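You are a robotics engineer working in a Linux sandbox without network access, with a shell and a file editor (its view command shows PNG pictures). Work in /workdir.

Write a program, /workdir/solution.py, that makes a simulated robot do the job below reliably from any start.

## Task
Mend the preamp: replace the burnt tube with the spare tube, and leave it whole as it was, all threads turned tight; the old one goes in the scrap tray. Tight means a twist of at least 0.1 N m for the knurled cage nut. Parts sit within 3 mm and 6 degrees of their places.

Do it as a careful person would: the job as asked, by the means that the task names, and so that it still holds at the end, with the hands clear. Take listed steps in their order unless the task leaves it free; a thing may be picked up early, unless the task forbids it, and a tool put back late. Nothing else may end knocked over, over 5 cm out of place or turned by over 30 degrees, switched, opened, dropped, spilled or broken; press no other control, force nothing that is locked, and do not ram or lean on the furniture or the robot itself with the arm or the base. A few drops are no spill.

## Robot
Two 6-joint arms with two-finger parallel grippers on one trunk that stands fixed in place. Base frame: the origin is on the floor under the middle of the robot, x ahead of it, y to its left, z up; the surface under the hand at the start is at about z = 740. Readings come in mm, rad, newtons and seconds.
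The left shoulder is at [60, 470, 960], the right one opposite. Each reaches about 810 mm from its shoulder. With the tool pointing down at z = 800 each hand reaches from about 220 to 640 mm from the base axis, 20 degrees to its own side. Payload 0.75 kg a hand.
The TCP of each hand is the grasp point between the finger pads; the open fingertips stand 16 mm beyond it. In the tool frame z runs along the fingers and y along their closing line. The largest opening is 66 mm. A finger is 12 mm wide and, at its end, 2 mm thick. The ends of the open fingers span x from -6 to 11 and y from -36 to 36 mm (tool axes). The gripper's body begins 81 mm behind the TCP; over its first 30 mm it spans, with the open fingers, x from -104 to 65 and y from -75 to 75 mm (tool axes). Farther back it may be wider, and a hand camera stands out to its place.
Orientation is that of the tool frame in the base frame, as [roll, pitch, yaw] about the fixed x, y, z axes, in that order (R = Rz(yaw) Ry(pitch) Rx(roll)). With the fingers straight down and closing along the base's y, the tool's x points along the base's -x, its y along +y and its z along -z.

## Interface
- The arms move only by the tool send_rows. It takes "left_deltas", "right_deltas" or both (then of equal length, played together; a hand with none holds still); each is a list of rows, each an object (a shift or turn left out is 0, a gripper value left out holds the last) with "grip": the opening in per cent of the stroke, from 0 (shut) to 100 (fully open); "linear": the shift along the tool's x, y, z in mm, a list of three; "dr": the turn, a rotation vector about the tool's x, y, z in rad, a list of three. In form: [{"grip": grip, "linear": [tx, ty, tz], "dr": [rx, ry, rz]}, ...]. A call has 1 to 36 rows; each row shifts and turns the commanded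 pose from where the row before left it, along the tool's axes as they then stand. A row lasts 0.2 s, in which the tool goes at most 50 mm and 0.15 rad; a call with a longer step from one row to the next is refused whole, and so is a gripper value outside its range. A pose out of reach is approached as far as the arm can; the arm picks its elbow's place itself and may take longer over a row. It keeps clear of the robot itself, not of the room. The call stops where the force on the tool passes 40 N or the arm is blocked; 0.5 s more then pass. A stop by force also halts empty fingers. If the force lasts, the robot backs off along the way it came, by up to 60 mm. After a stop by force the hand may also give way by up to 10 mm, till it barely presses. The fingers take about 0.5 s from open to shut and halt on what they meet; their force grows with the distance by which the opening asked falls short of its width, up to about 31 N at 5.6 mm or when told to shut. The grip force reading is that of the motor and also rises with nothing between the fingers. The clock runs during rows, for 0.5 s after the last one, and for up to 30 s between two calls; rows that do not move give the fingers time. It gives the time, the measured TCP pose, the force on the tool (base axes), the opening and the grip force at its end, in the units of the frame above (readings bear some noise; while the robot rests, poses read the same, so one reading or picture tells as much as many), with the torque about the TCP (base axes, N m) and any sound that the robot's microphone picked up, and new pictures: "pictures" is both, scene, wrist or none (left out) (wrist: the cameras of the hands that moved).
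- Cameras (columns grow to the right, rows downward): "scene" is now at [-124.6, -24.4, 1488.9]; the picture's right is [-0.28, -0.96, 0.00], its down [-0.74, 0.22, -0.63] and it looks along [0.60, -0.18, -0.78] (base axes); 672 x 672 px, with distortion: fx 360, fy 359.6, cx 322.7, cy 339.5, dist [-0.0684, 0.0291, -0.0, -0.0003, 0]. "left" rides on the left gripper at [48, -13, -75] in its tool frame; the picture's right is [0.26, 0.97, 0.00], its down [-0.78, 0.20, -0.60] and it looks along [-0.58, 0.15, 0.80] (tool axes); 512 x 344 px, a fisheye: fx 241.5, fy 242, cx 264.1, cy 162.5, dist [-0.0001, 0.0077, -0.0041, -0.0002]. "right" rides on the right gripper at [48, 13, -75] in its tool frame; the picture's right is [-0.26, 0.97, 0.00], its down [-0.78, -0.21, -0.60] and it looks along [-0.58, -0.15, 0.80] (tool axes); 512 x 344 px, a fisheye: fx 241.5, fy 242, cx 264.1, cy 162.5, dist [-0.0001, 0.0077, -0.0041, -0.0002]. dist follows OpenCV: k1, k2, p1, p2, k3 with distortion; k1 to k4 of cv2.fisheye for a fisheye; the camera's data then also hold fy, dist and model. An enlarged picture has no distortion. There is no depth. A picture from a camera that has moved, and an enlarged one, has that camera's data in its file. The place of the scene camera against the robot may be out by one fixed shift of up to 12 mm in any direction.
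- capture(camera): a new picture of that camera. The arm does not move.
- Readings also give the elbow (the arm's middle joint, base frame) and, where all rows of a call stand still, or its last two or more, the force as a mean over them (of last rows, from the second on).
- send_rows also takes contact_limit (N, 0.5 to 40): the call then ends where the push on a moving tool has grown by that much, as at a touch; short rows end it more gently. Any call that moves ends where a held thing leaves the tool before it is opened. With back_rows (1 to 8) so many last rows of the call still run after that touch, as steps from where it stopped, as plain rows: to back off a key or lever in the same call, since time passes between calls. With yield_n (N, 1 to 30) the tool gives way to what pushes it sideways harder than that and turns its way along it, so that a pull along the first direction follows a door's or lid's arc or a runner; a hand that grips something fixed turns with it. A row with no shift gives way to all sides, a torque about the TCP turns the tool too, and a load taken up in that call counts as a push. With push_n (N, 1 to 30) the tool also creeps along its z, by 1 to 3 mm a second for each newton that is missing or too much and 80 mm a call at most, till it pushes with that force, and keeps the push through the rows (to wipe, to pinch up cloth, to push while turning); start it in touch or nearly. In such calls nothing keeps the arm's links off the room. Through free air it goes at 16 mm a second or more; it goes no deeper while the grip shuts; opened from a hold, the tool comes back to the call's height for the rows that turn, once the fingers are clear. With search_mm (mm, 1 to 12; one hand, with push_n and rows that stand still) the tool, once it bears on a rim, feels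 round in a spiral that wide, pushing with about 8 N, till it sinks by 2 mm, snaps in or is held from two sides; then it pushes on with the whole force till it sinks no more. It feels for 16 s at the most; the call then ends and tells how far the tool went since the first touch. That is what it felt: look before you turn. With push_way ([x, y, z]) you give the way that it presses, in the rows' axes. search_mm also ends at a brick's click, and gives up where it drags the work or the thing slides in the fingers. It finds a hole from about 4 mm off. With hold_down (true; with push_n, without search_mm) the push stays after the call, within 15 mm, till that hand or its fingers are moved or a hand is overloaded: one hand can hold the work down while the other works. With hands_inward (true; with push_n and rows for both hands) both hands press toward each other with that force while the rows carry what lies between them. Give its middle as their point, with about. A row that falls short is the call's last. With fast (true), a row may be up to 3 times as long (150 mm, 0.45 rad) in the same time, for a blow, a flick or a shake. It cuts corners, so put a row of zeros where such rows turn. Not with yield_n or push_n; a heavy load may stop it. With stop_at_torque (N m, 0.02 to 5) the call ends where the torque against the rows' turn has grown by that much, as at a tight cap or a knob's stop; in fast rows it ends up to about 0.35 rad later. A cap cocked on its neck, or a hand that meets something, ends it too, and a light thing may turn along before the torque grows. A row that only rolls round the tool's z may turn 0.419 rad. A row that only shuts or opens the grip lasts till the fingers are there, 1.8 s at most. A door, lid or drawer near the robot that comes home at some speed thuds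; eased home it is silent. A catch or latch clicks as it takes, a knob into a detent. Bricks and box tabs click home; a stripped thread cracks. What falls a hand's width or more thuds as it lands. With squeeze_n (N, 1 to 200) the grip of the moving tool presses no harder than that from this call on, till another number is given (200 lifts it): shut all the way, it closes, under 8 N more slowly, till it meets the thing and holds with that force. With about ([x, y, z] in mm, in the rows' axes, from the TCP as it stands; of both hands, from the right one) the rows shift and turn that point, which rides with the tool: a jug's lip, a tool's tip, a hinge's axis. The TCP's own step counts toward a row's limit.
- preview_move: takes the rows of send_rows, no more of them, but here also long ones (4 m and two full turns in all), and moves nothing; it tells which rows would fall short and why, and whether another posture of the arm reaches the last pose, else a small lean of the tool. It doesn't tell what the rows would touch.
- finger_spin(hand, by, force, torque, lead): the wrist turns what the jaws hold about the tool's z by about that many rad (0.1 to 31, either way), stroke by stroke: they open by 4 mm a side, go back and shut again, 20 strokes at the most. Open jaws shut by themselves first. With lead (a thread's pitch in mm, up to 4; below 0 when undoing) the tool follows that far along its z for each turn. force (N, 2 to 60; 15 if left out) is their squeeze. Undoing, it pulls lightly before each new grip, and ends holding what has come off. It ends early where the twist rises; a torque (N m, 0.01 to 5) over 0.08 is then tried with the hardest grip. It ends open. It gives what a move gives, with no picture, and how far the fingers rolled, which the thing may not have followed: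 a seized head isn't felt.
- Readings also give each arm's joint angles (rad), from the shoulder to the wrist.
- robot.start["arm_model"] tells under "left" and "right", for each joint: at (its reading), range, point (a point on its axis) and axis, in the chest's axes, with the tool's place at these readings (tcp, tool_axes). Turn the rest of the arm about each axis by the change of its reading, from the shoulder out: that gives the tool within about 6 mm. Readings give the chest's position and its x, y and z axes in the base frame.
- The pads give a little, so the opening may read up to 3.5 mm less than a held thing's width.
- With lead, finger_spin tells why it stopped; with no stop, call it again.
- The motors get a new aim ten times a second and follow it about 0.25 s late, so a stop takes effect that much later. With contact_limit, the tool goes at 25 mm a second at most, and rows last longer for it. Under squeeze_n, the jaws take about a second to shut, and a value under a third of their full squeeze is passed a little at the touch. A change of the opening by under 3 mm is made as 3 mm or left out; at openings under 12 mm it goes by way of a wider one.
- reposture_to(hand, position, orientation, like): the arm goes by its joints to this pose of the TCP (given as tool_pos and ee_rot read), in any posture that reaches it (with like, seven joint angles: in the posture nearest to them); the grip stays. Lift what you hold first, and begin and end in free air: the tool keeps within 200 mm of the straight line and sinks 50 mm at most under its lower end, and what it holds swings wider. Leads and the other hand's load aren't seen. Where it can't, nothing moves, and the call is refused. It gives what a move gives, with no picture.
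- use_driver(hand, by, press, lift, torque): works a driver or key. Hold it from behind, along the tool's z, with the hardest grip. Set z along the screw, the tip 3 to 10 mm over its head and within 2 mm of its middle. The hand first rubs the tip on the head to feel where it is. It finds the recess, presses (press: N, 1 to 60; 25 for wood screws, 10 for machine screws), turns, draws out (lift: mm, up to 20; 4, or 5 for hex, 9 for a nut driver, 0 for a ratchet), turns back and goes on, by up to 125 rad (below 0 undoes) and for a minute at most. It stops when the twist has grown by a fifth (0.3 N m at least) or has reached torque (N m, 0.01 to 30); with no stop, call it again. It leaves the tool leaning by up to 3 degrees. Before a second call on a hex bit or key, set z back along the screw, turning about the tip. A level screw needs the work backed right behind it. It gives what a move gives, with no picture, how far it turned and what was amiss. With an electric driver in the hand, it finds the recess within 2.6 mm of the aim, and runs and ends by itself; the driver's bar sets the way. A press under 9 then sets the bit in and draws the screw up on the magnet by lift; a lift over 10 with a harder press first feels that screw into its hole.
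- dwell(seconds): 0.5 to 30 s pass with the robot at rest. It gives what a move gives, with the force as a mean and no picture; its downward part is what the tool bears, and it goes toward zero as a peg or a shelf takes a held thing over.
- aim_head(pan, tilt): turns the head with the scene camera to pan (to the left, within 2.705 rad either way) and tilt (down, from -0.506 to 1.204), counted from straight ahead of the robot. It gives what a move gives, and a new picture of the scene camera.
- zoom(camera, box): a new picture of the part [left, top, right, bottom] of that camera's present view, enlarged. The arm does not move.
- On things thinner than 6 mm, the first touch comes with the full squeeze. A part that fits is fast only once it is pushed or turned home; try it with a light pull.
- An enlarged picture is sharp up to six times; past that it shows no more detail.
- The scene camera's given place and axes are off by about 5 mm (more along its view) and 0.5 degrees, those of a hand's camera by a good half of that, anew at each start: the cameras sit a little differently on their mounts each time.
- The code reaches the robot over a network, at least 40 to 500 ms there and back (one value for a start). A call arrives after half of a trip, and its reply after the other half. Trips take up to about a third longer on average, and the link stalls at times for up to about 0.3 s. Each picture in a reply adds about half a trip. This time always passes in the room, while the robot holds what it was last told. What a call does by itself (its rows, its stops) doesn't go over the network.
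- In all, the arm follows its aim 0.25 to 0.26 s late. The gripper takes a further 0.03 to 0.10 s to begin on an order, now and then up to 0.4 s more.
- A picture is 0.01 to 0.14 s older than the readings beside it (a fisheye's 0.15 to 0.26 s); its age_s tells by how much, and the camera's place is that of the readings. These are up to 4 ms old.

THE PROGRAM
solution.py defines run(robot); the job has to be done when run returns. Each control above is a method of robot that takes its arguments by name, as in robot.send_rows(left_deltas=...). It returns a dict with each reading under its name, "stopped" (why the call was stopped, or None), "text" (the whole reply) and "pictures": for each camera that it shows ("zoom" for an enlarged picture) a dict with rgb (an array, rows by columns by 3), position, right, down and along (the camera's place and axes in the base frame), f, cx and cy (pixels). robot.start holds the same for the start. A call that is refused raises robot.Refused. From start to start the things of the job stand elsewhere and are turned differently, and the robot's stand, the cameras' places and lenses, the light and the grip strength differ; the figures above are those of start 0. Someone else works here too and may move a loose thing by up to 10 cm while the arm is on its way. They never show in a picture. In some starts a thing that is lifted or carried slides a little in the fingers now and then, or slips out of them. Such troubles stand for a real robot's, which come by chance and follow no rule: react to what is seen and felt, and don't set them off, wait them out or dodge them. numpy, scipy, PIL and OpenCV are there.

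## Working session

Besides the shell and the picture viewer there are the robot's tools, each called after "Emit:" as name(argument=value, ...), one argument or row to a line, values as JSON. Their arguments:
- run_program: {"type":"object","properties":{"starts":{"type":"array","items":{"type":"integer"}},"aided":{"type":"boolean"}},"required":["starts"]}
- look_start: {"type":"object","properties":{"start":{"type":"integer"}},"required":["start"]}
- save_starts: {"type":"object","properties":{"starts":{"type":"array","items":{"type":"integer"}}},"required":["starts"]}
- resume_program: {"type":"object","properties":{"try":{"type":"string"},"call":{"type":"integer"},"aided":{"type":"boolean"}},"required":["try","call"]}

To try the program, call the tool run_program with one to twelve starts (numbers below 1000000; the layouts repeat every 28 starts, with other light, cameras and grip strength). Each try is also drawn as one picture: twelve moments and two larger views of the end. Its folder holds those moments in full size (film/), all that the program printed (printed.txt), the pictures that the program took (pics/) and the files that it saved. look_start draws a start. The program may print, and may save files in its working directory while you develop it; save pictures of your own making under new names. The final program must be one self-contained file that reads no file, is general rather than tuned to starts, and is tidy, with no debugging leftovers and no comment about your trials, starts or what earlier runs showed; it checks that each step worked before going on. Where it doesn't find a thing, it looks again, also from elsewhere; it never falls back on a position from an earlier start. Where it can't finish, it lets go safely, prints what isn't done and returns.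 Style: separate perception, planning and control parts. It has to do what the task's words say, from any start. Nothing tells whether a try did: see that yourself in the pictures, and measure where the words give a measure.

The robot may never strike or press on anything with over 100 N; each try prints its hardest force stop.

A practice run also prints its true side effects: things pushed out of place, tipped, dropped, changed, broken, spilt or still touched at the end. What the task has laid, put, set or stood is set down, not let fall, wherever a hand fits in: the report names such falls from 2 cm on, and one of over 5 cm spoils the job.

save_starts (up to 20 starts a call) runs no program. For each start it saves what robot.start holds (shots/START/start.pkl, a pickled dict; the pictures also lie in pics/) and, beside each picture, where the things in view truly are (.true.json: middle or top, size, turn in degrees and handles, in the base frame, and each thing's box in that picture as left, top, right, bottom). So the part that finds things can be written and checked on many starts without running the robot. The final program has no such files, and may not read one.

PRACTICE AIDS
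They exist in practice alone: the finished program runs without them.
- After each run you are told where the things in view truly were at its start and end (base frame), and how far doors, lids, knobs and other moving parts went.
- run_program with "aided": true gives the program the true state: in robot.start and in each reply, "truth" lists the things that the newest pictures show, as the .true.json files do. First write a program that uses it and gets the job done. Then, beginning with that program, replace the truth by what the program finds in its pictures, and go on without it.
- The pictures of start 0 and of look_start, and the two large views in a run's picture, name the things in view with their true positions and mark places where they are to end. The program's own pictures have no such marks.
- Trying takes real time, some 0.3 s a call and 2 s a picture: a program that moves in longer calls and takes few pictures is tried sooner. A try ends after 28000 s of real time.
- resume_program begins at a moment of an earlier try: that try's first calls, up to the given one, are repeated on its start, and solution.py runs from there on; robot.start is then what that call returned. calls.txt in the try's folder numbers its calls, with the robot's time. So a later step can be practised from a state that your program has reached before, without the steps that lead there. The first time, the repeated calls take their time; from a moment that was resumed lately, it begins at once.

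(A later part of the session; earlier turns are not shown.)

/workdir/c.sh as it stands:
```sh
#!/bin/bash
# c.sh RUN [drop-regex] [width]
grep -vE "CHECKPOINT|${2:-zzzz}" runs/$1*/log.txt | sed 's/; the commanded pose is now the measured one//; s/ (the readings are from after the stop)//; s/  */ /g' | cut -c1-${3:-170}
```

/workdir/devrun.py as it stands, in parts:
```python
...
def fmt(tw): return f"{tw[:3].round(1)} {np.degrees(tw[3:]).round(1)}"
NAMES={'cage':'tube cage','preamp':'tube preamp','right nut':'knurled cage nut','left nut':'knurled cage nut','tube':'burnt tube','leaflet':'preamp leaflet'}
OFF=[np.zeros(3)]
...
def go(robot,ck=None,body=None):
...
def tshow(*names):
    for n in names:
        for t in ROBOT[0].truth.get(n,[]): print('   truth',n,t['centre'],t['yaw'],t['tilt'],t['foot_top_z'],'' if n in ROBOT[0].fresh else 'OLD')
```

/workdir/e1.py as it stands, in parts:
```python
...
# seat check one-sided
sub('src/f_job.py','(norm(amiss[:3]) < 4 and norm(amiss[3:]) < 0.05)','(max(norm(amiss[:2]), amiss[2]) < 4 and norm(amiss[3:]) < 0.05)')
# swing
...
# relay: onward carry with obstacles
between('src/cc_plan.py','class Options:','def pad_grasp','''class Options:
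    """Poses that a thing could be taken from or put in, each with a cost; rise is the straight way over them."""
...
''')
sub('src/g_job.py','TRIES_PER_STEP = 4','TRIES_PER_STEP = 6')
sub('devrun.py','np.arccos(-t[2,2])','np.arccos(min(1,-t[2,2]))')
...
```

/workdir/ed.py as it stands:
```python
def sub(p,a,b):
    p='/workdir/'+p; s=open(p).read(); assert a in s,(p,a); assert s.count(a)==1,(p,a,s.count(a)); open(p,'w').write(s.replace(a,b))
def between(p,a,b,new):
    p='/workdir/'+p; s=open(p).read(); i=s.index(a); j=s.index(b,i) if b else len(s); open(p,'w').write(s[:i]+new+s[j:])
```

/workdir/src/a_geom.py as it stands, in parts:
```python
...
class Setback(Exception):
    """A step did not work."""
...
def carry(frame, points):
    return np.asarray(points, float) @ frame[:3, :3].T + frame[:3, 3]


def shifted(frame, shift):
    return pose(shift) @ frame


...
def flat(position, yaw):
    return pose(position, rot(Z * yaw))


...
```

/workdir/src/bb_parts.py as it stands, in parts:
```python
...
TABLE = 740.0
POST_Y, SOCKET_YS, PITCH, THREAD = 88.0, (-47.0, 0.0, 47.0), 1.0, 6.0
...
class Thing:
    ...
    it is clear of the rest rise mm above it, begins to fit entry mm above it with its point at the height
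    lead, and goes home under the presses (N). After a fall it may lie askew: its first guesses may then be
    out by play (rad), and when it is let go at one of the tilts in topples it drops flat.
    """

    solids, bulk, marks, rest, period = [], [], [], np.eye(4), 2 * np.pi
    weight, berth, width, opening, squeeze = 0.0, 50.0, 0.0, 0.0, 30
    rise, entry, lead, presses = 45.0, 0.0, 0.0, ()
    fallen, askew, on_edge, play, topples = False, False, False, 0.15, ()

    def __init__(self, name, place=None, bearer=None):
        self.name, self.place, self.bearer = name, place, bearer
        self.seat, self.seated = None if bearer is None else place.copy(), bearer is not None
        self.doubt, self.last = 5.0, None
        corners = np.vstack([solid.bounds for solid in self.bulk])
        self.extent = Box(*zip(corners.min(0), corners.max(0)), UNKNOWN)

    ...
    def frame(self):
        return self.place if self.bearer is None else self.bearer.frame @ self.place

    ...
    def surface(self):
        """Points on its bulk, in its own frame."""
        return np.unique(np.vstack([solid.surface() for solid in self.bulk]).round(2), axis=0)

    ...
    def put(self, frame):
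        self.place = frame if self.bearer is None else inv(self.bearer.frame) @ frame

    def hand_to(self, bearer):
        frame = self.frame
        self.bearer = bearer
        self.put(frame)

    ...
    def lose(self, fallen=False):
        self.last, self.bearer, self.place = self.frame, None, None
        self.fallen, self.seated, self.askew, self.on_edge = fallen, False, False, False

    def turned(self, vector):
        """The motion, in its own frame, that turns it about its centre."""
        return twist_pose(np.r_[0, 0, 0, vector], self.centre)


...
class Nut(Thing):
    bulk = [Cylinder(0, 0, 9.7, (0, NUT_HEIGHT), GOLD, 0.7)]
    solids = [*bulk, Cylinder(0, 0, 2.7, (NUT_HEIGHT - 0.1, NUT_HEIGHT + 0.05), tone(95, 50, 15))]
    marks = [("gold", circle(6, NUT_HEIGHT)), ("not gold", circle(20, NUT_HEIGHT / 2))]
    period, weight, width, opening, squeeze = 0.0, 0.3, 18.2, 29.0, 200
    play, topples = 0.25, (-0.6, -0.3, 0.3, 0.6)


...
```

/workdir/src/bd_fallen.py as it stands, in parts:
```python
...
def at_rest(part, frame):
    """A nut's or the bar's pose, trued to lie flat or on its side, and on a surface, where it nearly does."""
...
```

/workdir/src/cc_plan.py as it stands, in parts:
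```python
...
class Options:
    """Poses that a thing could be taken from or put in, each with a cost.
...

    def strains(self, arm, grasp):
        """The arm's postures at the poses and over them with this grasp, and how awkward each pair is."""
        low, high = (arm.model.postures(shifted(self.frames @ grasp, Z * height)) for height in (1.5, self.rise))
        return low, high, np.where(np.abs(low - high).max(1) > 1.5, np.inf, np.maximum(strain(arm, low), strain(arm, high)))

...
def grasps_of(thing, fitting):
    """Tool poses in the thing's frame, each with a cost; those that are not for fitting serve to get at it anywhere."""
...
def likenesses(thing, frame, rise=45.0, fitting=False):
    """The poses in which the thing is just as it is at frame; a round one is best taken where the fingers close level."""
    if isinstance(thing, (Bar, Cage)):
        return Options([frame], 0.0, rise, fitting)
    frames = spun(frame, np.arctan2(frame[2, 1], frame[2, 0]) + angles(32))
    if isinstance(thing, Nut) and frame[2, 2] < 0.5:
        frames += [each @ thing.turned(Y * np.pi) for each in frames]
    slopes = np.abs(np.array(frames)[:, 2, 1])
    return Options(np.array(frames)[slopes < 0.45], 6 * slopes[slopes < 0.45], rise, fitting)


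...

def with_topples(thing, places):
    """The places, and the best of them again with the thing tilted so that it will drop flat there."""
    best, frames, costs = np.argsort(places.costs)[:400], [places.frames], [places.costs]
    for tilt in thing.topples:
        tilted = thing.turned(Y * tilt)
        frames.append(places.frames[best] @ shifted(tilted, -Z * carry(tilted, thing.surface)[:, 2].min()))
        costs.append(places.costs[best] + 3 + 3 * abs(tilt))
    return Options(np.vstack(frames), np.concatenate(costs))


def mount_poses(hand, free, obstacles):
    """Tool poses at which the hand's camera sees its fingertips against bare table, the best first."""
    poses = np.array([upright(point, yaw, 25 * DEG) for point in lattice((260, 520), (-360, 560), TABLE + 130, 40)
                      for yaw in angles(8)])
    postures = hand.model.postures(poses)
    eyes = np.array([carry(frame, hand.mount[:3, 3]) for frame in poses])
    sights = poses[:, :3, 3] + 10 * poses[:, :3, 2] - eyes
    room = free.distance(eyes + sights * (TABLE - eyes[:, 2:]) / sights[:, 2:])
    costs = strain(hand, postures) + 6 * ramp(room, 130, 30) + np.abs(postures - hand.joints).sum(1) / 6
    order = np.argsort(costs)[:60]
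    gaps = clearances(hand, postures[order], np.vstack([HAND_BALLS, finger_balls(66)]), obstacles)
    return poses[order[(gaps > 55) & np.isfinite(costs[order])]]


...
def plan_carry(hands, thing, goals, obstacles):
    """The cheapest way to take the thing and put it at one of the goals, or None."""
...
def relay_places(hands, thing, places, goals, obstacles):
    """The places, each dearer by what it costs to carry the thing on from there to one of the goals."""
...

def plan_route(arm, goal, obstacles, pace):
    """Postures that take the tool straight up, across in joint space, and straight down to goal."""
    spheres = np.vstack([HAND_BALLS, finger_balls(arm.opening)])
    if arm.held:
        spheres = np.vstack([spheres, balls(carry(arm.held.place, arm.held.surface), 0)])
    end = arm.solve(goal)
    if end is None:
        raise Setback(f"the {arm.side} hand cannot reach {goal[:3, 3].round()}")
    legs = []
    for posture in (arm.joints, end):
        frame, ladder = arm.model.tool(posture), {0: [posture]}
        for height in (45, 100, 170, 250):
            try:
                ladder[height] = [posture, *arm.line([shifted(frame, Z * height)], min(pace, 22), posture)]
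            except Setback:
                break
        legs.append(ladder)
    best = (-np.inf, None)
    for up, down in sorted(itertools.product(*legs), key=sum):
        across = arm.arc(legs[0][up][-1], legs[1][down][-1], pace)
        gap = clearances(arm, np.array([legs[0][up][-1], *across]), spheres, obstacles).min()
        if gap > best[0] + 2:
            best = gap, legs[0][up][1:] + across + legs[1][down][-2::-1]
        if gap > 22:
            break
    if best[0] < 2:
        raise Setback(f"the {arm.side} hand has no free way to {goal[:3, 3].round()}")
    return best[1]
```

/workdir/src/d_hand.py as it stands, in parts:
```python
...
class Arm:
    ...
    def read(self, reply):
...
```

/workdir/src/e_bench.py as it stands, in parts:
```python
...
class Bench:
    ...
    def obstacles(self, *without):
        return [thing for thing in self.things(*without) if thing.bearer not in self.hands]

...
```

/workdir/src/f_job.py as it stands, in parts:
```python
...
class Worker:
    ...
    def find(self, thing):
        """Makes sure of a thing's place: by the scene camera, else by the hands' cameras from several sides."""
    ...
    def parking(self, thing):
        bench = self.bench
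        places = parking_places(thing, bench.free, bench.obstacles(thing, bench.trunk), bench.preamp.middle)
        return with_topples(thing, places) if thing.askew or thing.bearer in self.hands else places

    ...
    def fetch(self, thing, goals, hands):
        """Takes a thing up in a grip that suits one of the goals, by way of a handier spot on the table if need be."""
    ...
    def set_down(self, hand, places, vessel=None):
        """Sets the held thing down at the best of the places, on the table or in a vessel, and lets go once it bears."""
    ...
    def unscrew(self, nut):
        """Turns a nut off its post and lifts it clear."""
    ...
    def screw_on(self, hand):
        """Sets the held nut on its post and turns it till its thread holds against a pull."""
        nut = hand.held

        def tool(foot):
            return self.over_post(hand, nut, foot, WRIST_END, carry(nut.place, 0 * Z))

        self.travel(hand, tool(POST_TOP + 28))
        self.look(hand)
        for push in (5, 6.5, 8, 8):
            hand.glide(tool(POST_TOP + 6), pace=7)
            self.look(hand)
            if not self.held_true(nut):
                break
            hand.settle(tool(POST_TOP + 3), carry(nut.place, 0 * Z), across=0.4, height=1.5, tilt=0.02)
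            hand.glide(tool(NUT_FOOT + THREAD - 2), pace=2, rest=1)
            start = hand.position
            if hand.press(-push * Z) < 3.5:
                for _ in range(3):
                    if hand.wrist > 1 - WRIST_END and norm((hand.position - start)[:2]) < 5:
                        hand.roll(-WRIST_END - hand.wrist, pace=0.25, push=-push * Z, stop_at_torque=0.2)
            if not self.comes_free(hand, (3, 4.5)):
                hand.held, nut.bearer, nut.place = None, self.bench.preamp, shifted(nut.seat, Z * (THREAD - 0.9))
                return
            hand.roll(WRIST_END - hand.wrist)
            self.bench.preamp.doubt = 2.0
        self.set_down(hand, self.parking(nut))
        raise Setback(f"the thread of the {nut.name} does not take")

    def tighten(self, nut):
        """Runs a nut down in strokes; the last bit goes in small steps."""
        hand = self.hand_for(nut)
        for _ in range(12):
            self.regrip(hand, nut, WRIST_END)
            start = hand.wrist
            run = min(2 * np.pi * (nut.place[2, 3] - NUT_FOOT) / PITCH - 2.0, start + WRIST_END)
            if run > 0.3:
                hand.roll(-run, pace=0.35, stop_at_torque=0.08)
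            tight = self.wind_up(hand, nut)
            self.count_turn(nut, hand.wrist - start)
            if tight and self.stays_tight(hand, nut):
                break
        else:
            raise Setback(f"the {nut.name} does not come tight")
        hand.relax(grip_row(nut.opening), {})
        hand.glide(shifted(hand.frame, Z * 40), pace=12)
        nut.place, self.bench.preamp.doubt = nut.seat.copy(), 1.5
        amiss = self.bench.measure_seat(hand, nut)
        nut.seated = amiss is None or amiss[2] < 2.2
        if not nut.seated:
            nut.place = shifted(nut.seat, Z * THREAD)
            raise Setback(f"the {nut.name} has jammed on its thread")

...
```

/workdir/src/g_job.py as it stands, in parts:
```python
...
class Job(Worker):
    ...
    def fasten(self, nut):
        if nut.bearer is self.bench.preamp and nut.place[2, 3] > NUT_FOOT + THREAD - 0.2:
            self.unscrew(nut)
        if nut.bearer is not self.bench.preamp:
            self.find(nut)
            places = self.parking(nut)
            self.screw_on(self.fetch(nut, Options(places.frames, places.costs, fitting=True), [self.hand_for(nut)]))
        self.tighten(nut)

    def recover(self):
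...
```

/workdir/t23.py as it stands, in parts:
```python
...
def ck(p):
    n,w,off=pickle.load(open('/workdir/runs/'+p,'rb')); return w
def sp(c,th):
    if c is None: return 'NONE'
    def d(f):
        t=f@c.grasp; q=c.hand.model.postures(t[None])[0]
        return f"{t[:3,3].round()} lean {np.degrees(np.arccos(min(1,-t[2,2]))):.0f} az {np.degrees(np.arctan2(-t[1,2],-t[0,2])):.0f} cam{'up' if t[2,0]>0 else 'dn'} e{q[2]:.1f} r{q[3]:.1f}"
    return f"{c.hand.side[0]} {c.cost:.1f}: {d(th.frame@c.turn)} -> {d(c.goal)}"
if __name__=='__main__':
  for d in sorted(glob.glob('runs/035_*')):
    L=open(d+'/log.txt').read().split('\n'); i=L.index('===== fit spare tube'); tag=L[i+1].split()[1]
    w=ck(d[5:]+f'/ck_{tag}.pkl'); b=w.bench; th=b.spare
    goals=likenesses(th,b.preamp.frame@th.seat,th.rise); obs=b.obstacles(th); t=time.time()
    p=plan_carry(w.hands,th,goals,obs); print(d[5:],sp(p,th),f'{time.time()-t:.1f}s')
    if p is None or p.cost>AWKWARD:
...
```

View /workdir/pics/m.png

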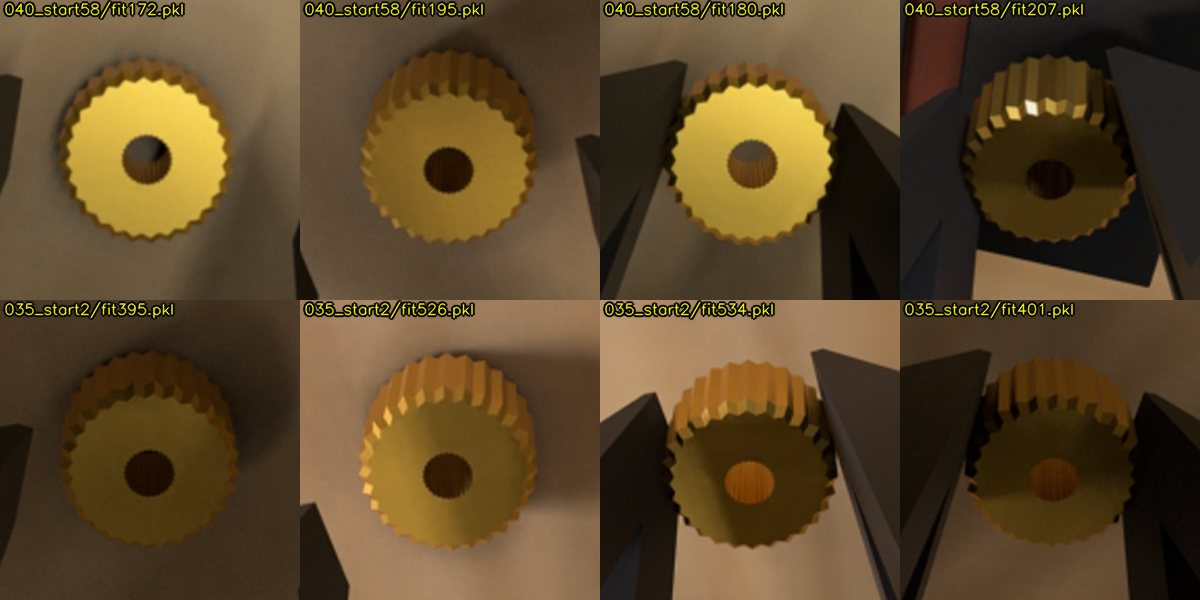

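```bash
cd /workdir && cp -r src src_v5
python - <<'E'
from ed import *
between('src/cc_plan.py','def with_topples','def mount_poses','''def tilted(thing, places, tilts, aim=0.0):
    """The best of the places with the thing set down at these tilts, from which it drops till its tilt is aim."""
    best, frames, costs = np.argsort(places.costs)[:400], [np.empty((0, 4, 4))], [[]]
    for tilt in tilts:
        turn = thing.turned(Y * tilt)
        frames.append(places.frames[best] @ shifted(turn, -Z * carry(turn, thing.surface)[:, 2].min()))
        costs.append(places.costs[best] + 3 + 3 * abs(abs(tilt) - aim))
    return Options(np.vstack(frames), np.concatenate(costs))


''')
sub('src/cc_plan.py','''    def strains(self, arm, grasp):''','''    def __add__(self, other):
        return Options(np.vstack([self.frames, other.frames]), np.r_[self.costs, other.costs])

    def strains(self, arm, grasp):''')
sub('src/f_job.py','''        return with_topples(thing, places) if thing.askew or thing.bearer in self.hands else places''',
'''        return places + tilted(thing, places, thing.topples if thing.askew or thing.bearer in self.hands else ())''')
sub('src/cc_plan.py','if isinstance(thing, Nut) and frame[2, 2] < 0.5:','if isinstance(thing, Nut) and frame[2, 2] < 0.5 and not thing.wrong_way_up:')
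sub('src/bb_parts.py','''    play, topples = 0.25, (-0.6, -0.3, 0.3, 0.6)
''','''    play, topples, wrong_way_up = 0.25, (-0.6, -0.3, 0.3, 0.6), False
''')
sub('src/bb_parts.py','''    fallen, askew, on_edge, play, topples = False, False, False, 0.15, ()''','''    fallen, tumbled, askew, on_edge, play, topples = False, False, False, False, 0.15, ()''')
sub('src/bb_parts.py','''        self.fallen, self.seated, self.askew, self.on_edge = fallen, False, False, False
''','''        self.fallen, self.seated, self.askew, self.on_edge = fallen, False, False, False
        self.tumbled |= fallen
''')
sub('src/f_job.py','''        self.set_down(hand, self.parking(nut))
        raise Setback(f"the thread of the {nut.name} does not take")
''','''        else:
            nut.wrong_way_up = nut.tumbled
        self.set_down(hand, self.parking(nut))
        raise Setback(f"the thread of the {nut.name} does not take")

    def turn_over(self, nut):
        """Lays a nut on its side, and from there on its other face. Its faces look alike, but only one takes the thread."""
        places = tilted(nut, self.parking(nut), (-1.57, -1.3, 1.3, 1.57), np.pi / 2)
        self.set_down(self.fetch(nut, places, self.hands), places)
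        top = nut.last[:3, 2]
        self.find(nut)
        if nut.askew:
            nut.put(nut.frame @ nut.turned(Y * np.pi * (nut.frame[:3, 2] @ top > 0)))
            places = self.parking(nut)
            self.set_down(self.fetch(nut, places, self.hands), places)
        nut.wrong_way_up = False
''')
sub('src/f_job.py','''        else:
            raise Setback(f"the {nut.name} does not come tight")
''','''        else:
            nut.place, nut.wrong_way_up = shifted(nut.seat, Z * THREAD), nut.tumbled
            raise Setback(f"the {nut.name} does not come tight")
''')
sub('src/g_job.py','''            self.unscrew(nut)
        if nut.bearer is not self.bench.preamp:
            self.find(nut)
''','''            self.unscrew(nut)
        if nut.wrong_way_up:
            self.find(nut)
            self.turn_over(nut)
        if nut.bearer is not self.bench.preamp:
            self.find(nut)
''')
E
cat > t34.py <<'E'
from t23 import *
for d in sorted(glob.glob('runs/035_*')):
    L=open(d+'/log.txt').read().split('\n')
    for nm in ('left nut','right nut'):
        if f'===== fasten {nm}' not in L: continue
        i=L.index(f'===== fasten {nm}'); tag=L[i+1].split()[1]
        w=ck(d[5:]+f'/ck_{tag}.pkl'); b=w.bench; th=[n for n in b.nuts if n.name==nm][0]; th.wrong_way_up=True
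        t=time.time(); obs=b.obstacles(th)
        places=tilted(th,w.parking(th),(-1.57,-1.3,1.3,1.57),np.pi/2)
        p=plan_carry(w.hands,th,places,obs); print(d[5:],nm,sp(p,th),f'{time.time()-t:.1f}s', None if p is None else np.degrees(np.arccos(p.goal[2,2])).round())
        if p is None: continue
        th.place=at_rest(th,p.goal@th.turned(np.array([0,0,0])))@th.turned(Y*np.pi); th.hand_to(b.preamp); th.askew=True
        p=plan_carry(w.hands,th,w.parking(th),obs); print('     then',sp(p,th), None if p is None else np.degrees(np.arccos(p.goal[2,2])).round())
E
python t34.py
```

```text
035_start0 left nut l 10.1: [324. 170. 755.] lean 30 az 27 camup e1.7 r0.6 -> [323. 260. 760.] lean 44 az 60 camdn e2.0 r1.0 2.2s 74.0
     then l 10.1: [316. 247. 758.] lean 61 az -120 camdn e1.8 r-0.8 -> [298. 259. 753.] lean 45 az 30 camup e1.9 r0.7 0.0
035_start0 right nut r 10.4: [ 325. -257.  755.] lean 30 az -49 camup e2.0 r0.6 -> [ 296. -314.  760.] lean 44 az -30 camdn e2.0 r0.5 0.9s 74.0
     then r 14.0: [ 287. -307.  761.] lean 35 az 131 camdn e2.3 r-0.9 -> [ 297. -315.  758.] lean 38 az -30 camup e2.0 r0.5 34.0
035_start11 left nut l 10.0: [498. 292. 755.] lean 30 az 93 camup e1.7 r0.8 -> [296. 228. 760.] lean 44 az 30 camdn e1.9 r0.7 2.4s 74.0
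     then NONE None
035_start11 right nut r 10.8: [ 294. -199.  755.] lean 30 az -60 camup e2.1 r0.9 -> [ 587. -287.  760.] lean 44 az -120 camdn e1.6 r1.3 0.9s 74.0
     then NONE None
035_start2 left nut l 10.5: [316.  70. 755.] lean 30 az -116 camup e1.1 r-0.4 -> [317. 189. 760.] lean 44 az -120 camdn e1.6 r-0.7 2.1s 74.0
     then l 10.7: [324. 203. 758.] lean 61 az 60 camdn e1.9 r1.1 -> [325. 203. 753.] lean 45 az 60 camup e2.0 r1.0 0.0
035_start2 right nut r 10.1: [ 354. -110.  755.] lean 30 az -56 camup e1.7 r0.8 -> [ 317. -186.  760.] lean 44 az 120 camdn e1.7 r-0.6 1.2s 74.0
     then r 10.3: [ 324. -199.  758.] lean 61 az -60 camdn e1.9 r1.2 -> [ 315. -214.  753.] lean 45 az 120 camup e1.8 r-0.6 nan
035_start35 left nut l 10.1: [470. 232. 755.] lean 30 az 82 camup e1.6 r0.7 -> [470. 320. 760.] lean 44 az 90 camdn e1.8 r1.0 1.5s 74.0
     then l 13.2: [470. 305. 758.] lean 34 az -90 camup e1.4 r-0.5 -> [440. 321. 758.] lean 55 az 90 camdn e1.9 r1.2 17.0
035_start35 right nut r 10.8: [289. -95. 755.] lean 30 az 105 camup e1.3 r-0.3 -> [ 584. -248.  760.] lean 44 az 150 camdn e1.4 r-1.0 1.9s 74.0
     then NONE None
035_start37 left nut l 9.8: [500. 412. 755.] lean 30 az 90 camup e1.7 r0.7 -> [317. 189. 760.] lean 44 az -120 camdn e1.7 r-0.6 1.4s 74.0
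     then NONE None
035_start37 right nut l 9.8: [500. 321. 755.] lean 30 az 82 camup e1.6 r0.7 -> [317. 189. 760.] lean 44 az -120 camdn e1.7 r-0.6 1.5s 74.0
     then NONE None
035_start38 left nut l 10.0: [530. 381. 755.] lean 30 az 101 camup e1.7 r0.7 -> [500. 261. 760.] lean 44 az 90 camdn e1.7 r1.1 2.4s 74.0
     then NONE None
035_start38 right nut r 12.0: [ 502. -226.  756.] lean 45 az -94 camdn e1.6 r1.1 -> [ 522. -132.  759.] lean 29 az -180 camup e1.4 r-0.6 0.8s 74.0
     then NONE None
035_start39 left nut l 9.9: [416. 318. 755.] lean 30 az 38 camup e1.6 r0.4 -> [293. 201. 760.] lean 44 az 60 camdn e2.1 r1.1 2.2s 74.0
     then NONE None
035_start39 right nut r 10.8: [ 293. -193.  757.] lean 30 az -15 camdn e1.8 r0.5 -> [ 299. -286.  757.] lean 44 az -30 camup e1.9 r0.6 0.9s 74.0
     then r 13.8: [ 287. -277.  761.] lean 35 az 131 camdn e2.2 r-0.8 -> [ 297. -285.  758.] lean 38 az -30 camup e2.0 r0.6 34.0
035_start40 left nut l 9.8: [529. 411. 755.] lean 30 az 101 camup e1.7 r0.7 -> [317. 219. 760.] lean 44 az -120 camdn e1.8 r-0.7 2.5s 74.0
     then NONE None
035_start40 right nut l 10.0: [318. 127. 755.] lean 30 az -116 camup e1.5 r-0.5 -> [317. 219. 760.] lean 44 az -120 camdn e1.8 r-0.7 2.7s 74.0
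     then NONE None
035_start41 left nut l 9.8: [555. 469. 755.] lean 30 az 124 camup e1.7 r0.8 -> [413. 320. 760.] lean 44 az 60 camdn e1.8 r0.7 2.0s 74.0
     then NONE None
035_start41 right nut l 10.3: [318.  69. 755.] lean 30 az -116 camup e1.1 r-0.4 -> [413. 320. 760.] lean 44 az 60 camdn e1.8 r0.7 2.4s 74.0
     then NONE None
035_start8 left nut l 10.4: [316.  70. 755.] lean 30 az -116 camup e1.1 r-0.4 -> [317. 249. 760.] lean 44 az -120 camdn e1.9 r-0.7 2.0s 74.0
     then l 10.0: [324. 262. 758.] lean 61 az 60 camdn e2.0 r1.0 -> [315. 246. 753.] lean 45 az -120 camup e1.9 r-0.7 0.0
035_start8 right nut l 9.8: [317. 157. 755.] lean 30 az -116 camup e1.6 r-0.5 -> [347. 278. 760.] lean 44 az -120 camdn e1.9 r-0.8 1.9s 74.0
     then l 10.0: [354. 292. 758.] lean 61 az 60 camdn e1.9 r0.9 -> [315. 246. 753.] lean 45 az -120 camup e1.9 r-0.7 0.0/workdir/t34.py:13: RuntimeWarning: invalid value encountered in arccos
  p=plan_carry(w.hands,th,w.parking(th),obs); print('     then',sp(p,th), None if p is None else np.degrees(np.arccos(p.goal[2,2])).round())
```

```bash
cd /workdir && cat > t35.py <<'E'
from t23 import *
d='runs/035_start37'
L=open(d+'/log.txt').read().split('\n'); i=L.index('===== fasten left nut'); tag=L[i+1].split()[1]
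w=ck(d[5:]+f'/ck_{tag}.pkl'); b=w.bench; th=b.nuts[1]; th.wrong_way_up=True; obs=b.obstacles(th)
print(b.preamp.frame[:3,3])
for xy in ((317,189),(300,60),(450,330),(300,-200),(520,-200)):
  for yaw in range(0,360,90):
    th.bearer=None; th.place=flat((*xy,TABLE+3.7),yaw*DEG)@th.turned(Y*np.pi/2); th.hand_to(b.preamp); th.askew=True
    places=w.parking(th)
    p=plan_carry(w.hands,th,places,obs); print(xy,yaw,sp(p,th), None if p is None else np.degrees(np.arccos(min(1,p.goal[2,2]))).round())
    if p is None:
        st=likenesses(th,th.frame)
        for h in w.hands:
            print('     ',h.side,[(round(st.best(h,g,29,obs)[0],1),round(places.best(h,g,29,obs)[0],1)) for g,c in grasps_of(th,False)[9::2]])
E
python t35.py | sed 's/np.float64//g'
```

```text
[448.18 101.87 740.  ]
(317, 189) 0 NONE None
      left [(inf, (1.4)), (inf, (1.9)), (inf, inf), (inf, inf), (inf, inf), ((1.3), inf)]
      right [(inf, (2.1)), (inf, (2.7)), (inf, (5.4)), (inf, (5.6)), (inf, (6.1)), (inf, (6.2))]
(317, 189) 90 l 10.7: [317. 196. 759.] lean 45 az 90 camdn e2.3 r1.8 -> [315. 187. 753.] lean 45 az -120 camup e1.7 r-0.6 0.0
(317, 189) 180 NONE None
      left [(inf, (1.4)), (inf, (1.9)), (inf, inf), ((1.7), inf), (inf, inf), ((1.4), inf)]
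      right [(inf, (2.1)), (inf, (2.7)), (inf, (5.4)), (inf, (5.6)), (inf, (6.1)), (inf, (6.2))]
(317, 189) 270 l 8.0: [317. 179. 755.] lean 45 az -90 camup e1.4 r-0.4 -> [317. 190. 756.] lean 45 az -120 camdn e1.7 r-0.6 0.0
(300, 60) 0 r 16.7: [302.  56. 760.] lean 29 az -50 camdn e1.0 r0.6 -> [ 530. -170.  758.] lean 38 az -90 camup e1.3 r0.9 34.0
(300, 60) 90 l 8.7: [300.  67. 759.] lean 45 az 90 camdn e2.1 r1.9 -> [315. 187. 753.] lean 45 az -120 camup e1.7 r-0.6 0.0
(300, 60) 180 r 12.5: [296.  60. 760.] lean 30 az -180 camdn e1.0 r-0.5 -> [ 530. -171.  756.] lean 43 az -90 camup e1.3 r1.0 17.0
(300, 60) 270 r 9.9: [300.  53. 759.] lean 45 az -90 camdn e1.6 r1.5 -> [ 530. -171.  753.] lean 45 az -90 camup e1.3 r1.1 0.0
(450, 330) 0 l 8.9: [460. 330. 755.] lean 45 az -0 camup e1.0 r0.2 -> [317. 190. 756.] lean 45 az -120 camdn e1.7 r-0.6 0.0
(450, 330) 90 l 7.5: [450. 337. 759.] lean 45 az 90 camdn e1.9 r1.1 -> [315. 187. 753.] lean 45 az -120 camup e1.7 r-0.6 0.0
(450, 330) 180 l 12.9: [443. 328. 759.] lean 46 az -169 camdn e2.3 r-2.1 -> [315. 187. 753.] lean 45 az -120 camup e1.7 r-0.6 0.0
(450, 330) 270 NONE None
      left [(inf, (1.4)), (inf, (1.9)), (inf, inf), ((6.3), inf), (inf, inf), ((0.1), inf)]
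      right [(inf, (2.1)), (inf, (2.7)), (inf, (5.4)), (inf, (5.6)), (inf, (6.1)), (inf, (6.2))]
(300, -200) 0 r 10.1: [ 310. -200.  755.] lean 45 az -0 camup e1.5 r0.5 -> [ 530. -168.  756.] lean 45 az -90 camdn e1.3 r1.1 0.0
(300, -200) 90 r 10.2: [ 300. -190.  755.] lean 45 az 90 camup e1.4 r-0.3 -> [ 530. -168.  756.] lean 45 az -90 camdn e1.3 r1.1 0.0
(300, -200) 180 r 12.7: [ 296. -200.  760.] lean 30 az -180 camdn e2.2 r-1.2 -> [ 530. -171.  756.] lean 43 az -90 camup e1.3 r1.0 17.0
(300, -200) 270 r 9.9: [ 300. -210.  755.] lean 45 az -90 camup e2.4 r1.9 -> [ 530. -168.  756.] lean 45 az -90 camdn e1.3 r1.1 0.0
(520, -200) 0 r 16.9: [ 527. -204.  758.] lean 29 az -50 camup e0.9 r0.5 -> [317.  74. 761.] lean 38 az -150 camdn e1.3 r-0.8 34.0
(520, -200) 90 r 13.7: [ 518. -193.  759.] lean 21 az 121 camup e1.1 r-0.4 -> [317.  74. 761.] lean 38 az -150 camdn e1.3 r-0.8 34.0
(520, -200) 180 r 10.3: [ 513. -200.  759.] lean 45 az -180 camdn e1.8 r-1.6 -> [ 530. -171.  753.] lean 45 az -90 camup e1.3 r1.1 0.0
(520, -200) 270 r 8.7: [ 520. -207.  759.] lean 45 az -90 camdn e1.5 r1.1 -> [ 530. -171.  753.] lean 45 az -90 camup e1.3 r1.1 0.0
```

```bash
cd /workdir && python - <<'E'
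from ed import *
between('src/cc_plan.py','def tilted','def mount_poses','''def tilted(thing, places, tilts):
    """A spread of the places with the thing let go at each of the tilts, from which it drops onto its nearest face."""
    chosen = np.argsort(places.costs)[:2400]
    chosen, options = chosen[::len(chosen) // 1200 + 1], Options([])
    for tilt in tilts:
        frames = places.frames[chosen] @ thing.turned(Y * tilt)
        frames[:, 2, 3] = TABLE - (frames[:, 2, :3] @ thing.surface.T).min(1)
        options += Options(frames, places.costs[chosen] + 3 + 6 * np.sin(tilt) ** 2 * (abs(tilt) < 1))
    return options


''')
sub('src/bb_parts.py','(-0.6, -0.3, 0.3, 0.6), False','(-0.75, -0.55, -0.3, 0.3, 0.55, 0.75), False')
sub('src/f_job.py','''        places = tilted(nut, self.parking(nut), (-1.57, -1.3, 1.3, 1.57), np.pi / 2)
        self.set_down(self.fetch(nut, places, self.hands), places)
''','''        places = turning_places(self.hands, nut, self.parking(nut), self.bench.obstacles(nut))
        self.set_down(self.fetch(nut, places, self.hands), places)
''')
sub('src/cc_plan.py','''def plan_route(''','''def turning_places(hands, nut, places, obstacles):
    """Places for a nut on its side, from which it can be taken by its other face and laid flat."""
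    level = places.frames[:, 2, 2] > 0.99
    places = Options(places.frames[level], places.costs[level])
    sides = tilted(nut, places, (-np.pi / 2, np.pi / 2))
    sides = relay_places(hands, nut, sides, places + tilted(nut, places, nut.topples), obstacles)
    return tilted(nut, sides, (np.pi - 0.2, np.pi, np.pi + 0.2))


def plan_route(''')
E
cat > t34.py <<'E'
from t23 import *
for d in sorted(glob.glob('runs/035_*')):
    L=open(d+'/log.txt').read().split('\n')
    for nm in ('left nut','right nut'):
        if f'===== fasten {nm}' not in L: continue
        i=L.index(f'===== fasten {nm}'); tag=L[i+1].split()[1]
        w=ck(d[5:]+f'/ck_{tag}.pkl'); b=w.bench; th=[n for n in b.nuts if n.name==nm][0]; th.wrong_way_up=True
        t=time.time(); obs=b.obstacles(th)
        places=turning_places(w.hands,th,w.parking(th),obs)
        p=plan_carry(w.hands,th,places,obs); print(d[5:],nm,sp(p,th),f'{time.time()-t:.1f}s', None if p is None else np.degrees(np.arccos(p.goal[2,2])).round())
        if p is None: continue
        th.place=at_rest(th,p.goal)@th.turned(Y*np.pi); th.hand_to(b.preamp); th.askew=True; t=time.time()
        p=plan_carry(w.hands,th,w.parking(th),obs); print('     then',sp(p,th), None if p is None else np.degrees(np.arccos(min(1,p.goal[2,2]))).round(),f'{time.time()-t:.1f}s')
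E
python t34.py; python t35.py | grep -c NONE
```

```text
035_start0 left nut l 31.0: [324. 170. 755.] lean 30 az 27 camup e1.7 r0.6 -> [324. 261. 760.] lean 49 az 60 camdn e2.0 r1.0 8.2s 79.0
     then l 7.7: [317. 249. 759.] lean 45 az -120 camdn e1.9 r-0.7 -> [298. 259. 753.] lean 45 az 30 camup e1.9 r0.7 0.0 1.2s
035_start0 right nut r 32.5: [ 322. -256.  756.] lean 45 az -71 camdn e2.1 r1.1 -> [ 316. -303.  758.] lean 34 az 120 camup e2.1 r-0.8 7.8s 79.0
     then r 7.8: [ 323. -317.  759.] lean 45 az -60 camdn e2.1 r0.8 -> [ 298. -315.  753.] lean 45 az -30 camup e1.9 r0.5 0.0 0.5s
035_start11 left nut l 30.6: [498. 290. 756.] lean 45 az 93 camdn e1.7 r1.1 -> [376. 306. 758.] lean 34 az -120 camup e2.0 r-0.8 7.6s 79.0
     then l 7.4: [383. 320. 759.] lean 45 az 60 camdn e1.9 r0.8 -> [298. 229. 753.] lean 45 az 30 camup e1.9 r0.7 0.0 1.1s
035_start11 right nut r 32.8: [ 293. -197.  756.] lean 45 az -60 camdn e2.1 r1.1 -> [ 324. -259.  758.] lean 34 az -60 camup e2.1 r0.8 7.3s 79.0
     then r 7.8: [ 317. -246.  759.] lean 45 az 120 camdn e1.9 r-0.7 -> [ 298. -286.  753.] lean 45 az -30 camup e1.9 r0.6 0.0 0.5s
035_start2 left nut l 31.2: [316.  70. 755.] lean 30 az -116 camup e1.1 r-0.4 -> [346. 308. 760.] lean 49 az -120 camdn e2.0 r-0.9 7.4s 79.0
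     then l 7.6: [353. 320. 759.] lean 45 az 60 camdn e2.0 r0.8 -> [325. 203. 753.] lean 45 az 60 camup e2.0 r1.0 0.0 1.6s
035_start2 right nut r 31.1: [ 354. -110.  755.] lean 30 az -56 camup e1.7 r0.8 -> [ 316. -186.  760.] lean 49 az 120 camdn e1.7 r-0.6 8.1s 79.0
     then r 7.8: [ 323. -198.  759.] lean 45 az -60 camdn e2.0 r1.1 -> [ 315. -214.  753.] lean 45 az 120 camup e1.8 r-0.6 0.0 0.6s
035_start35 left nut l 31.1: [470. 232. 755.] lean 30 az 82 camup e1.6 r0.7 -> [410. 470. 760.] lean 49 az 90 camdn e1.9 r0.9 9.1s 79.0
     then l 7.9: [410. 456. 759.] lean 45 az -90 camdn e1.9 r-0.8 -> [328. 378. 753.] lean 45 az 30 camup e1.9 r0.4 0.0 1.7s
035_start35 right nut l 33.2: [291. -94. 755.] lean 30 az 94 camup e1.3 r0.4 -> [440. 396. 760.] lean 49 az -90 camdn e1.6 r-0.7 8.9s 79.0
     then l 7.7: [440. 410. 759.] lean 45 az 90 camdn e1.9 r0.9 -> [328. 378. 753.] lean 45 az 30 camup e1.9 r0.4 0.0 1.4s
035_start37 left nut l 30.6: [500. 412. 755.] lean 30 az 90 camup e1.7 r0.7 -> [440. 500. 760.] lean 49 az 90 camdn e1.8 r0.8 8.2s 79.0
     then l 7.4: [440. 486. 759.] lean 45 az -90 camdn e1.9 r-0.9 -> [315. 187. 753.] lean 45 az -120 camup e1.7 r-0.6 0.0 1.2s
035_start37 right nut l 30.4: [500. 321. 755.] lean 30 az 82 camup e1.6 r0.7 -> [440. 470. 760.] lean 49 az 90 camdn e1.8 r0.9 8.4s 79.0
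     then l 7.4: [440. 456. 759.] lean 45 az -90 camdn e1.9 r-0.8 -> [315. 187. 753.] lean 45 az -120 camup e1.7 r-0.6 0.0 1.3s
035_start38 left nut l 31.0: [529. 379. 756.] lean 45 az 112 camdn e1.8 r1.2 -> [470. 561. 758.] lean 34 az 90 camup e1.6 r0.6 8.6s 79.0
     then l 7.4: [470. 545. 759.] lean 45 az -90 camdn e1.8 r-1.0 -> [315. 217. 753.] lean 45 az -120 camup e1.8 r-0.7 0.0 1.0s
035_start38 right nut r 37.1: [ 502. -226.  756.] lean 45 az -94 camdn e1.6 r1.1 -> [ 470. -242.  758.] lean 34 az 90 camup e1.1 r-0.5 8.8s 79.0
     then r 9.2: [ 470. -258.  759.] lean 45 az -90 camdn e1.8 r1.1 -> [ 500. -142.  753.] lean 45 az -90 camup e1.5 r1.1 0.0 0.7s
035_start39 left nut l 30.6: [412. 318. 756.] lean 45 az 71 camdn e1.8 r0.9 -> [440. 394. 758.] lean 34 az -90 camup e1.7 r-0.6 7.6s 79.0
     then l 7.4: [440. 410. 759.] lean 45 az 90 camdn e1.9 r0.9 -> [298. 229. 753.] lean 45 az 30 camup e1.8 r0.7 0.0 1.0s
035_start39 right nut r 33.8: [ 292. -197.  756.] lean 45 az -60 camdn e2.1 r1.1 -> [ 324. -289.  758.] lean 34 az -60 camup e2.1 r0.8 7.4s 79.0
     then r 7.8: [ 317. -275.  759.] lean 45 az 120 camdn e2.0 r-0.8 -> [ 298. -286.  753.] lean 45 az -30 camup e1.9 r0.6 0.0 0.5s
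035_start40 left nut l 30.4: [528. 408. 756.] lean 45 az 113 camdn e1.8 r1.1 -> [440. 483. 758.] lean 34 az -90 camup e1.9 r-0.8 7.8s 79.0
     then l 7.3: [440. 499. 759.] lean 45 az 90 camdn e1.8 r0.7 -> [315. 246. 753.] lean 45 az -120 camup e1.9 r-0.8 0.0 1.2s
035_start40 right nut l 30.6: [317. 130. 756.] lean 45 az -139 camdn e1.6 r-0.8 -> [440. 513. 758.] lean 34 az -90 camup e2.0 r-0.9 8.3s 79.0
     then l 7.3: [440. 529. 759.] lean 45 az 90 camdn e1.8 r0.7 -> [315. 246. 753.] lean 45 az -120 camup e1.9 r-0.8 0.0 1.2s
035_start41 left nut l 30.4: [555. 469. 755.] lean 30 az 124 camup e1.7 r0.8 -> [436. 367. 760.] lean 49 az -120 camdn e1.9 r-1.1 8.3s 79.0
     then l 7.5: [443. 379. 759.] lean 45 az 60 camdn e1.6 r0.6 -> [385. 322. 753.] lean 45 az 60 camup e1.9 r0.7 0.0 1.5s
035_start41 right nut l 31.0: [316.  72. 756.] lean 45 az -138 camdn e1.2 r-0.8 -> [406. 366. 758.] lean 34 az -120 camup e2.1 r-0.9 8.3s 79.0
     then l 7.4: [413. 379. 759.] lean 45 az 60 camdn e1.8 r0.6 -> [385. 322. 753.] lean 45 az 60 camup e1.9 r0.7 0.0 1.4s
035_start8 left nut l 30.7: [316.  70. 755.] lean 30 az -116 camup e1.1 r-0.4 -> [316. 248. 760.] lean 49 az -120 camdn e1.9 r-0.8 9.0s 79.0
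     then l 7.6: [323. 260. 759.] lean 45 az 60 camdn e2.1 r0.9 -> [315. 246. 753.] lean 45 az -120 camup e1.9 r-0.7 0.0 1.3s
035_start8 right nut l 30.2: [317. 157. 755.] lean 30 az -116 camup e1.6 r-0.5 -> [346. 308. 760.] lean 49 az -120 camdn e2.0 r-0.9 8.4s 79.0
     then l 7.6: [353. 320. 759.] lean 45 az 60 camdn e2.0 r0.8 -> [315. 246. 753.] lean 45 az -120 camup e1.9 r-0.7 0.0 1.3s
3
```

```bash
cd /workdir && cat > solution.py <<'E'
import sys; sys.path.insert(0,'/workdir')
from devrun import *
def body(robot,w):
    nut=w.bench.nuts[0]; nut.wrong_way_up=nut.tumbled=True
    w.fasten(nut); tshow('knurled cage nut')
def run(robot): go(robot,'040_start58/ck_163.pkl',body)
E
tail -3 runs/040_start58/calls.txt; sed -n 160,166p runs/040_start58/calls.txt
```

```text
496 785.3 s send_rows
497 786.6 s send_rows
498 788.0 s send_rows
160 278.6 s send_rows
161 280.5 s send_rows
162 282.1 s send_rows
163 283.6 s send_rows
164 284.8 s dwell
165 285.0 s capture
166 287.2 s send_rows
```

Emit:
resume_program(
  try="040_start58",
  call=163,
  aided=true,
)

```text
start 58: the program ran to its end; ended at 354 s after 39 calls; force stops 0; side effects: none; picture: runs/041_start58/film.png
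truly, at the start (base frame, mm): clamp bar middle [457.0, 60.0, 868.0], turned -90.0 degrees; tube cage middle [457.0, 60.0, 841.0], turned -90.0 degrees; left tube middle [457.0, 107.0, 830.0], turned -90.0 degrees; spare tube middle [441.0, 367.0, 754.0], turned 161.0 degrees; right tube middle [457.0, 13.0, 830.0], turned -90.0 degrees; knurled cage nut middle [457.0, 148.0, 881.0], turned -90.0 degrees; knurled cage nut middle [457.0, -28.0, 881.0], turned -90.0 degrees; burnt tube middle [457.0, 60.0, 830.0], turned -90.0 degrees; scrap tray top [490.0, -153.0, 744.0], turned -123.0 degrees; tube stand middle [424.0, 235.0, 749.0], turned -60.0 degrees; tube preamp middle [495.0, 60.0, 811.0], turned -90.0 degrees; scrap tray middle [490.0, -153.0, 753.0], turned -123.0 degrees
truly, at the end (base frame, mm): clamp bar middle [457.0, 60.0, 868.0], turned -90.0 degrees; tube cage middle [457.0, 60.0, 841.0], turned -90.0 degrees; left tube middle [457.0, 107.0, 830.0], turned -90.0 degrees; spare tube middle [441.0, 367.0, 754.0], turned 161.0 degrees; right tube middle [457.0, 13.0, 830.0], turned -90.0 degrees; knurled cage nut middle [457.0, 148.0, 881.0], turned -90.0 degrees; knurled cage nut middle [322.0, 281.0, 750.0], turned 151.0 degrees; burnt tube middle [457.0, 60.0, 830.0], turned -90.0 degrees; scrap tray top [490.0, -153.0, 744.0], turned -123.0 degrees; tube stand middle [424.0, 235.0, 749.0], turned -60.0 degrees; tube preamp middle [495.0, 60.0, 811.0], turned -90.0 degrees
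CRASH , self.hands), places)
                  ~~~~~~~~~~^^^^^^^^^^^^^^^^^^^^^^^^^
  File "/workdir/src/f_job.py", line 226, in fetch
    self.take(thing, plan)
    ~~~~~~~~~^^^^^^^^^^^^^
  File "/workdir/src/f_job.py", line 186, in take
    self.reach(hand, thing, plan.turn @ plan.grasp)
    ~~~~~~~~~~^^^^^^^^^^^^^^^^^^^^^^^^^^^^^^^^^^^^^
  File "/workdir/src/f_job.py", line 149, in reach
    self.sight(hand, thing)
    ~~~~~~~~~~^^^^^^^^^^^^^
  File "/workdir/src/f_job.py", line 136, in sight
    raise Setback(f"the {thing.name} is not where it was")
dev.Setback: the right nut is not where it was


LEFT 11
```

```bash
cd /workdir && ./c.sh 041_start58 zzz 190 | head -70; ls runs/041_start58 | tr '\n' ' '
```

```text
===== fasten right nut
 #165 t285 plan_carry right nut l 30.6: [316. 158. 755.] lean 30 az -120 camup e1.6 r-0.5 -> [316. 278. 760.] lean 49 az -120 camdn e2.0 r-0.8
 #165 t285 plan_carry right nut l 61.6: [320. 164. 756.] lean 0 az -180 camdn e1.8 r-0.0 -> [320. 224. 756.] lean 0 az -180 camdn e2.0 r-0.0
 #167 t299 go left [316. 158. 810.] miss [-0.3 -0.4 0.8] [ 0.3 -0.2 -0.2] q [ 1.11 0.62 1.61 -0.5 1.28 -0.81]
 fit#169 lay_by_picture n=78 s=0.89 [-0.1 -0.1 2. ] [-0. 0. 0.]
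 fit#169 lay_by_picture n=78 s=0.89 [ 1.9 -0.1 2. ] [-0. 0. 0.]
 fit#169 register n=78 s=0.88 [0. 0. 1.5] [ 0.1 -0. -0. ]
 #169 t300 locate True [right nut: est-true [-1.9 -6.2 0. ] tilt 0.0/180 yaw -120.1/57.0 true [317.0, 161.0, 746.0]]
 #170 t302 glide True miss [0.1 1.5 0.9] [-0.2 0. 0.2] F [-5.4 11.8 4.5]
 fit#172 register n=75 s=0.91 [-0.2 -0.1 0.4] [ 0. 0. -0.]
 #172 t303 locate True [right nut: est-true [-2. -6.3 0. ] tilt 0.0/180 yaw -120.1/57.0 true [317.0, 161.0, 746.0]]
 #173 t306 glide True miss [ 0.2 -1.9 0.7] [-0.2 0. -0.3] F [-2.1 -0.7 7.4]
 #174 t307 settle [-0.2 0.7 0.5] [-0.1 0.6 0.4]
 #175 t308 clasp open 18.1 sq 31.9 [right nut: est-true [-3. -5.3 0. ] tilt 0.0/180 yaw -120.1/58.0 true [318.0, 160.0, 746.0]]
 #176 t310 glide True miss [-0.5 0.2 -0.4] [-0. -0.1 -0.2] F [ 0.1 -0.4 -8.4]
 fit#178 fitted n=50 s=0.93 [ 0.1 -0.1 -0.2] [-0.4 0.2 -0. ]
 #178 t312 measure_hold True open 18.1 [right nut: est-true [-1.5 -5.9 -0.5] tilt 0.7/179 yaw -119.9/59.0 true [318.0, 160.0, 794.0]]
 #179 t319 go left [317. 278. 805.] miss [-0.2 0.5 -1.5] [ 0.3 0.3 -0.2] q [ 1.07 0.54 1.99 -0.79 1.28 2.56]
 fit#181 fitted n=50 s=0.31 [-0.2 -0.5 0.2] [-0.1 0.1 0. ]
 wide n=49 s=0.47 [ 2.9 5.7 -2.5] [ 5.3 -3. -0. ]
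 #181 t320 measure_hold False open 18.1 [right nut: est-true [-3.3 -9.2 -0.6] tilt 78.5/101 yaw 62.4/-122.0 true [319.0, 284.0, 798.0]]
 #182 t323 glide True miss [-0.1 1. 0.5] [0.3 0.1 0.1] F [-5.5 8.6 5.8]
 #183 t324 glide True miss [-1.1 1.3 -0.7] [0. 0.1 0.2] F [-6.3 10.6 11.4]
 #185 t327 glide True miss [-0.1 -0.6 -0.8] [ 0.2 -0. 0.1] F [ 6.4 -8.9 -9. ]
===== find_fallen right nut
 #186 t331 go left [ 250. 550. 1080.] miss [ 2.8 2.1 -4.2] [-0.7 0.3 -0.2] q [-0.31 -0.5 1.97 -0.05 1.72 -0.36]
 #190 t337 go left [ 330. 313. 1024.] miss [-0.7 -1.2 -0.7] [ 0.2 -0.3 -0.1] q [ 0.55 -0.11 1.82 -0.03 1.48 -0.28]
 #194 t340 go left [ 230. 313. 1024.] miss [-1.9 -1.4 -1. ] [0.2 0.1 0.3] q [ 0.76 -0.38 2.07 -0.04 1.49 -0.08]
 #196 pose_of_fallen ['0.56/40', '0.56/31', '0.84/48']
 #196 t342 find_fallen right nut True askew True edge False [-136. 220. 10.] [right nut: est-true [ 0.8 -1. -0.4] tilt 90.0/90 yaw -32.9/151.0 true [322.0, 281.0, 750.0]]
 #197 t342 plan_carry right nut l 7.8: [331. 295. 759.] lean 45 az 57 camdn e2.0 r0.8 -> [315. 217. 753.] lean 45 az -120 camup e1.7 r-0.7
 #199 t352 go left [331. 295. 814.] miss [-0.8 1.2 1.1] [-0.5 0.2 -0.1] q [ 0.21 0.46 2.07 0.76 1.17 -2.53]
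 fit#201 register n=98 s=0.79 [-3.7 -1. -2.9] [ 0.4 0.4 -0.7]
 fit#202 fit_loose n=97 s=0.30 [ 1.9 0.9 -0.2] [ 2.2 -1.5 3.2]
 #202 t353 fit_loose 0.30/97 [ 1.9 0.9 -0.2] [ 2.2 -1.5 3.2]
 #202 t353 locate_askew False [right nut: est-true [ 3.2 0.2 -0.4] tilt 90.0/90 yaw -29.8/151.0 true [322.0, 281.0, 750.0]]
Traceback (most recent call last):
 File "/workdir/devrun.py", line 125, in go
 if body: body(robot,w)
 ~~~~^^^^^^^^^
 File "solution.py", line 5, in body
 w.fasten(nut); tshow('knurled cage nut')
 ~~~~~~~~^^^^^
 File "/workdir/devrun.py", line 105, in h
 return g(w,*a)
 File "/workdir/src/g_job.py", line 82, in fasten
 self.turn_over(nut)
 ~~~~~~~~~~~~~~^^^^^
 File "/workdir/src/f_job.py", line 429, in turn_over
 self.set_down(self.fetch(nut, places, self.hands), places)
 ~~~~~~~~~~^^^^^^^^^^^^^^^^^^^^^^^^^
 File "/workdir/src/f_job.py", line 226, in fetch
 self.take(thing, plan)
 ~~~~~~~~~^^^^^^^^^^^^^
 File "/workdir/src/f_job.py", line 186, in take
 self.reach(hand, thing, plan.turn @ plan.grasp)
 ~~~~~~~~~~^^^^^^^^^^^^^^^^^^^^^^^^^^^^^^^^^^^^^
 File "/workdir/src/f_job.py", line 149, in reach
 self.sight(hand, thing)
 ~~~~~~~~~~^^^^^^^^^^^^^
 File "/workdir/src/f_job.py", line 136, in sight
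 raise Setback(f"the {thing.name} is not where it was")
dev.Setback: the right nut is not where it was
calls.txt ck_163.pkl fallen196.pkl film film.png fit169.jpg fit169.pkl fit172.jpg fit172.pkl fit178.jpg fit178.pkl fit181.jpg fit181.pkl fit201.jpg fit201.pkl fit202.jpg fit202.pkl log.txt pics printed.txt solution.py timing.txt 
```

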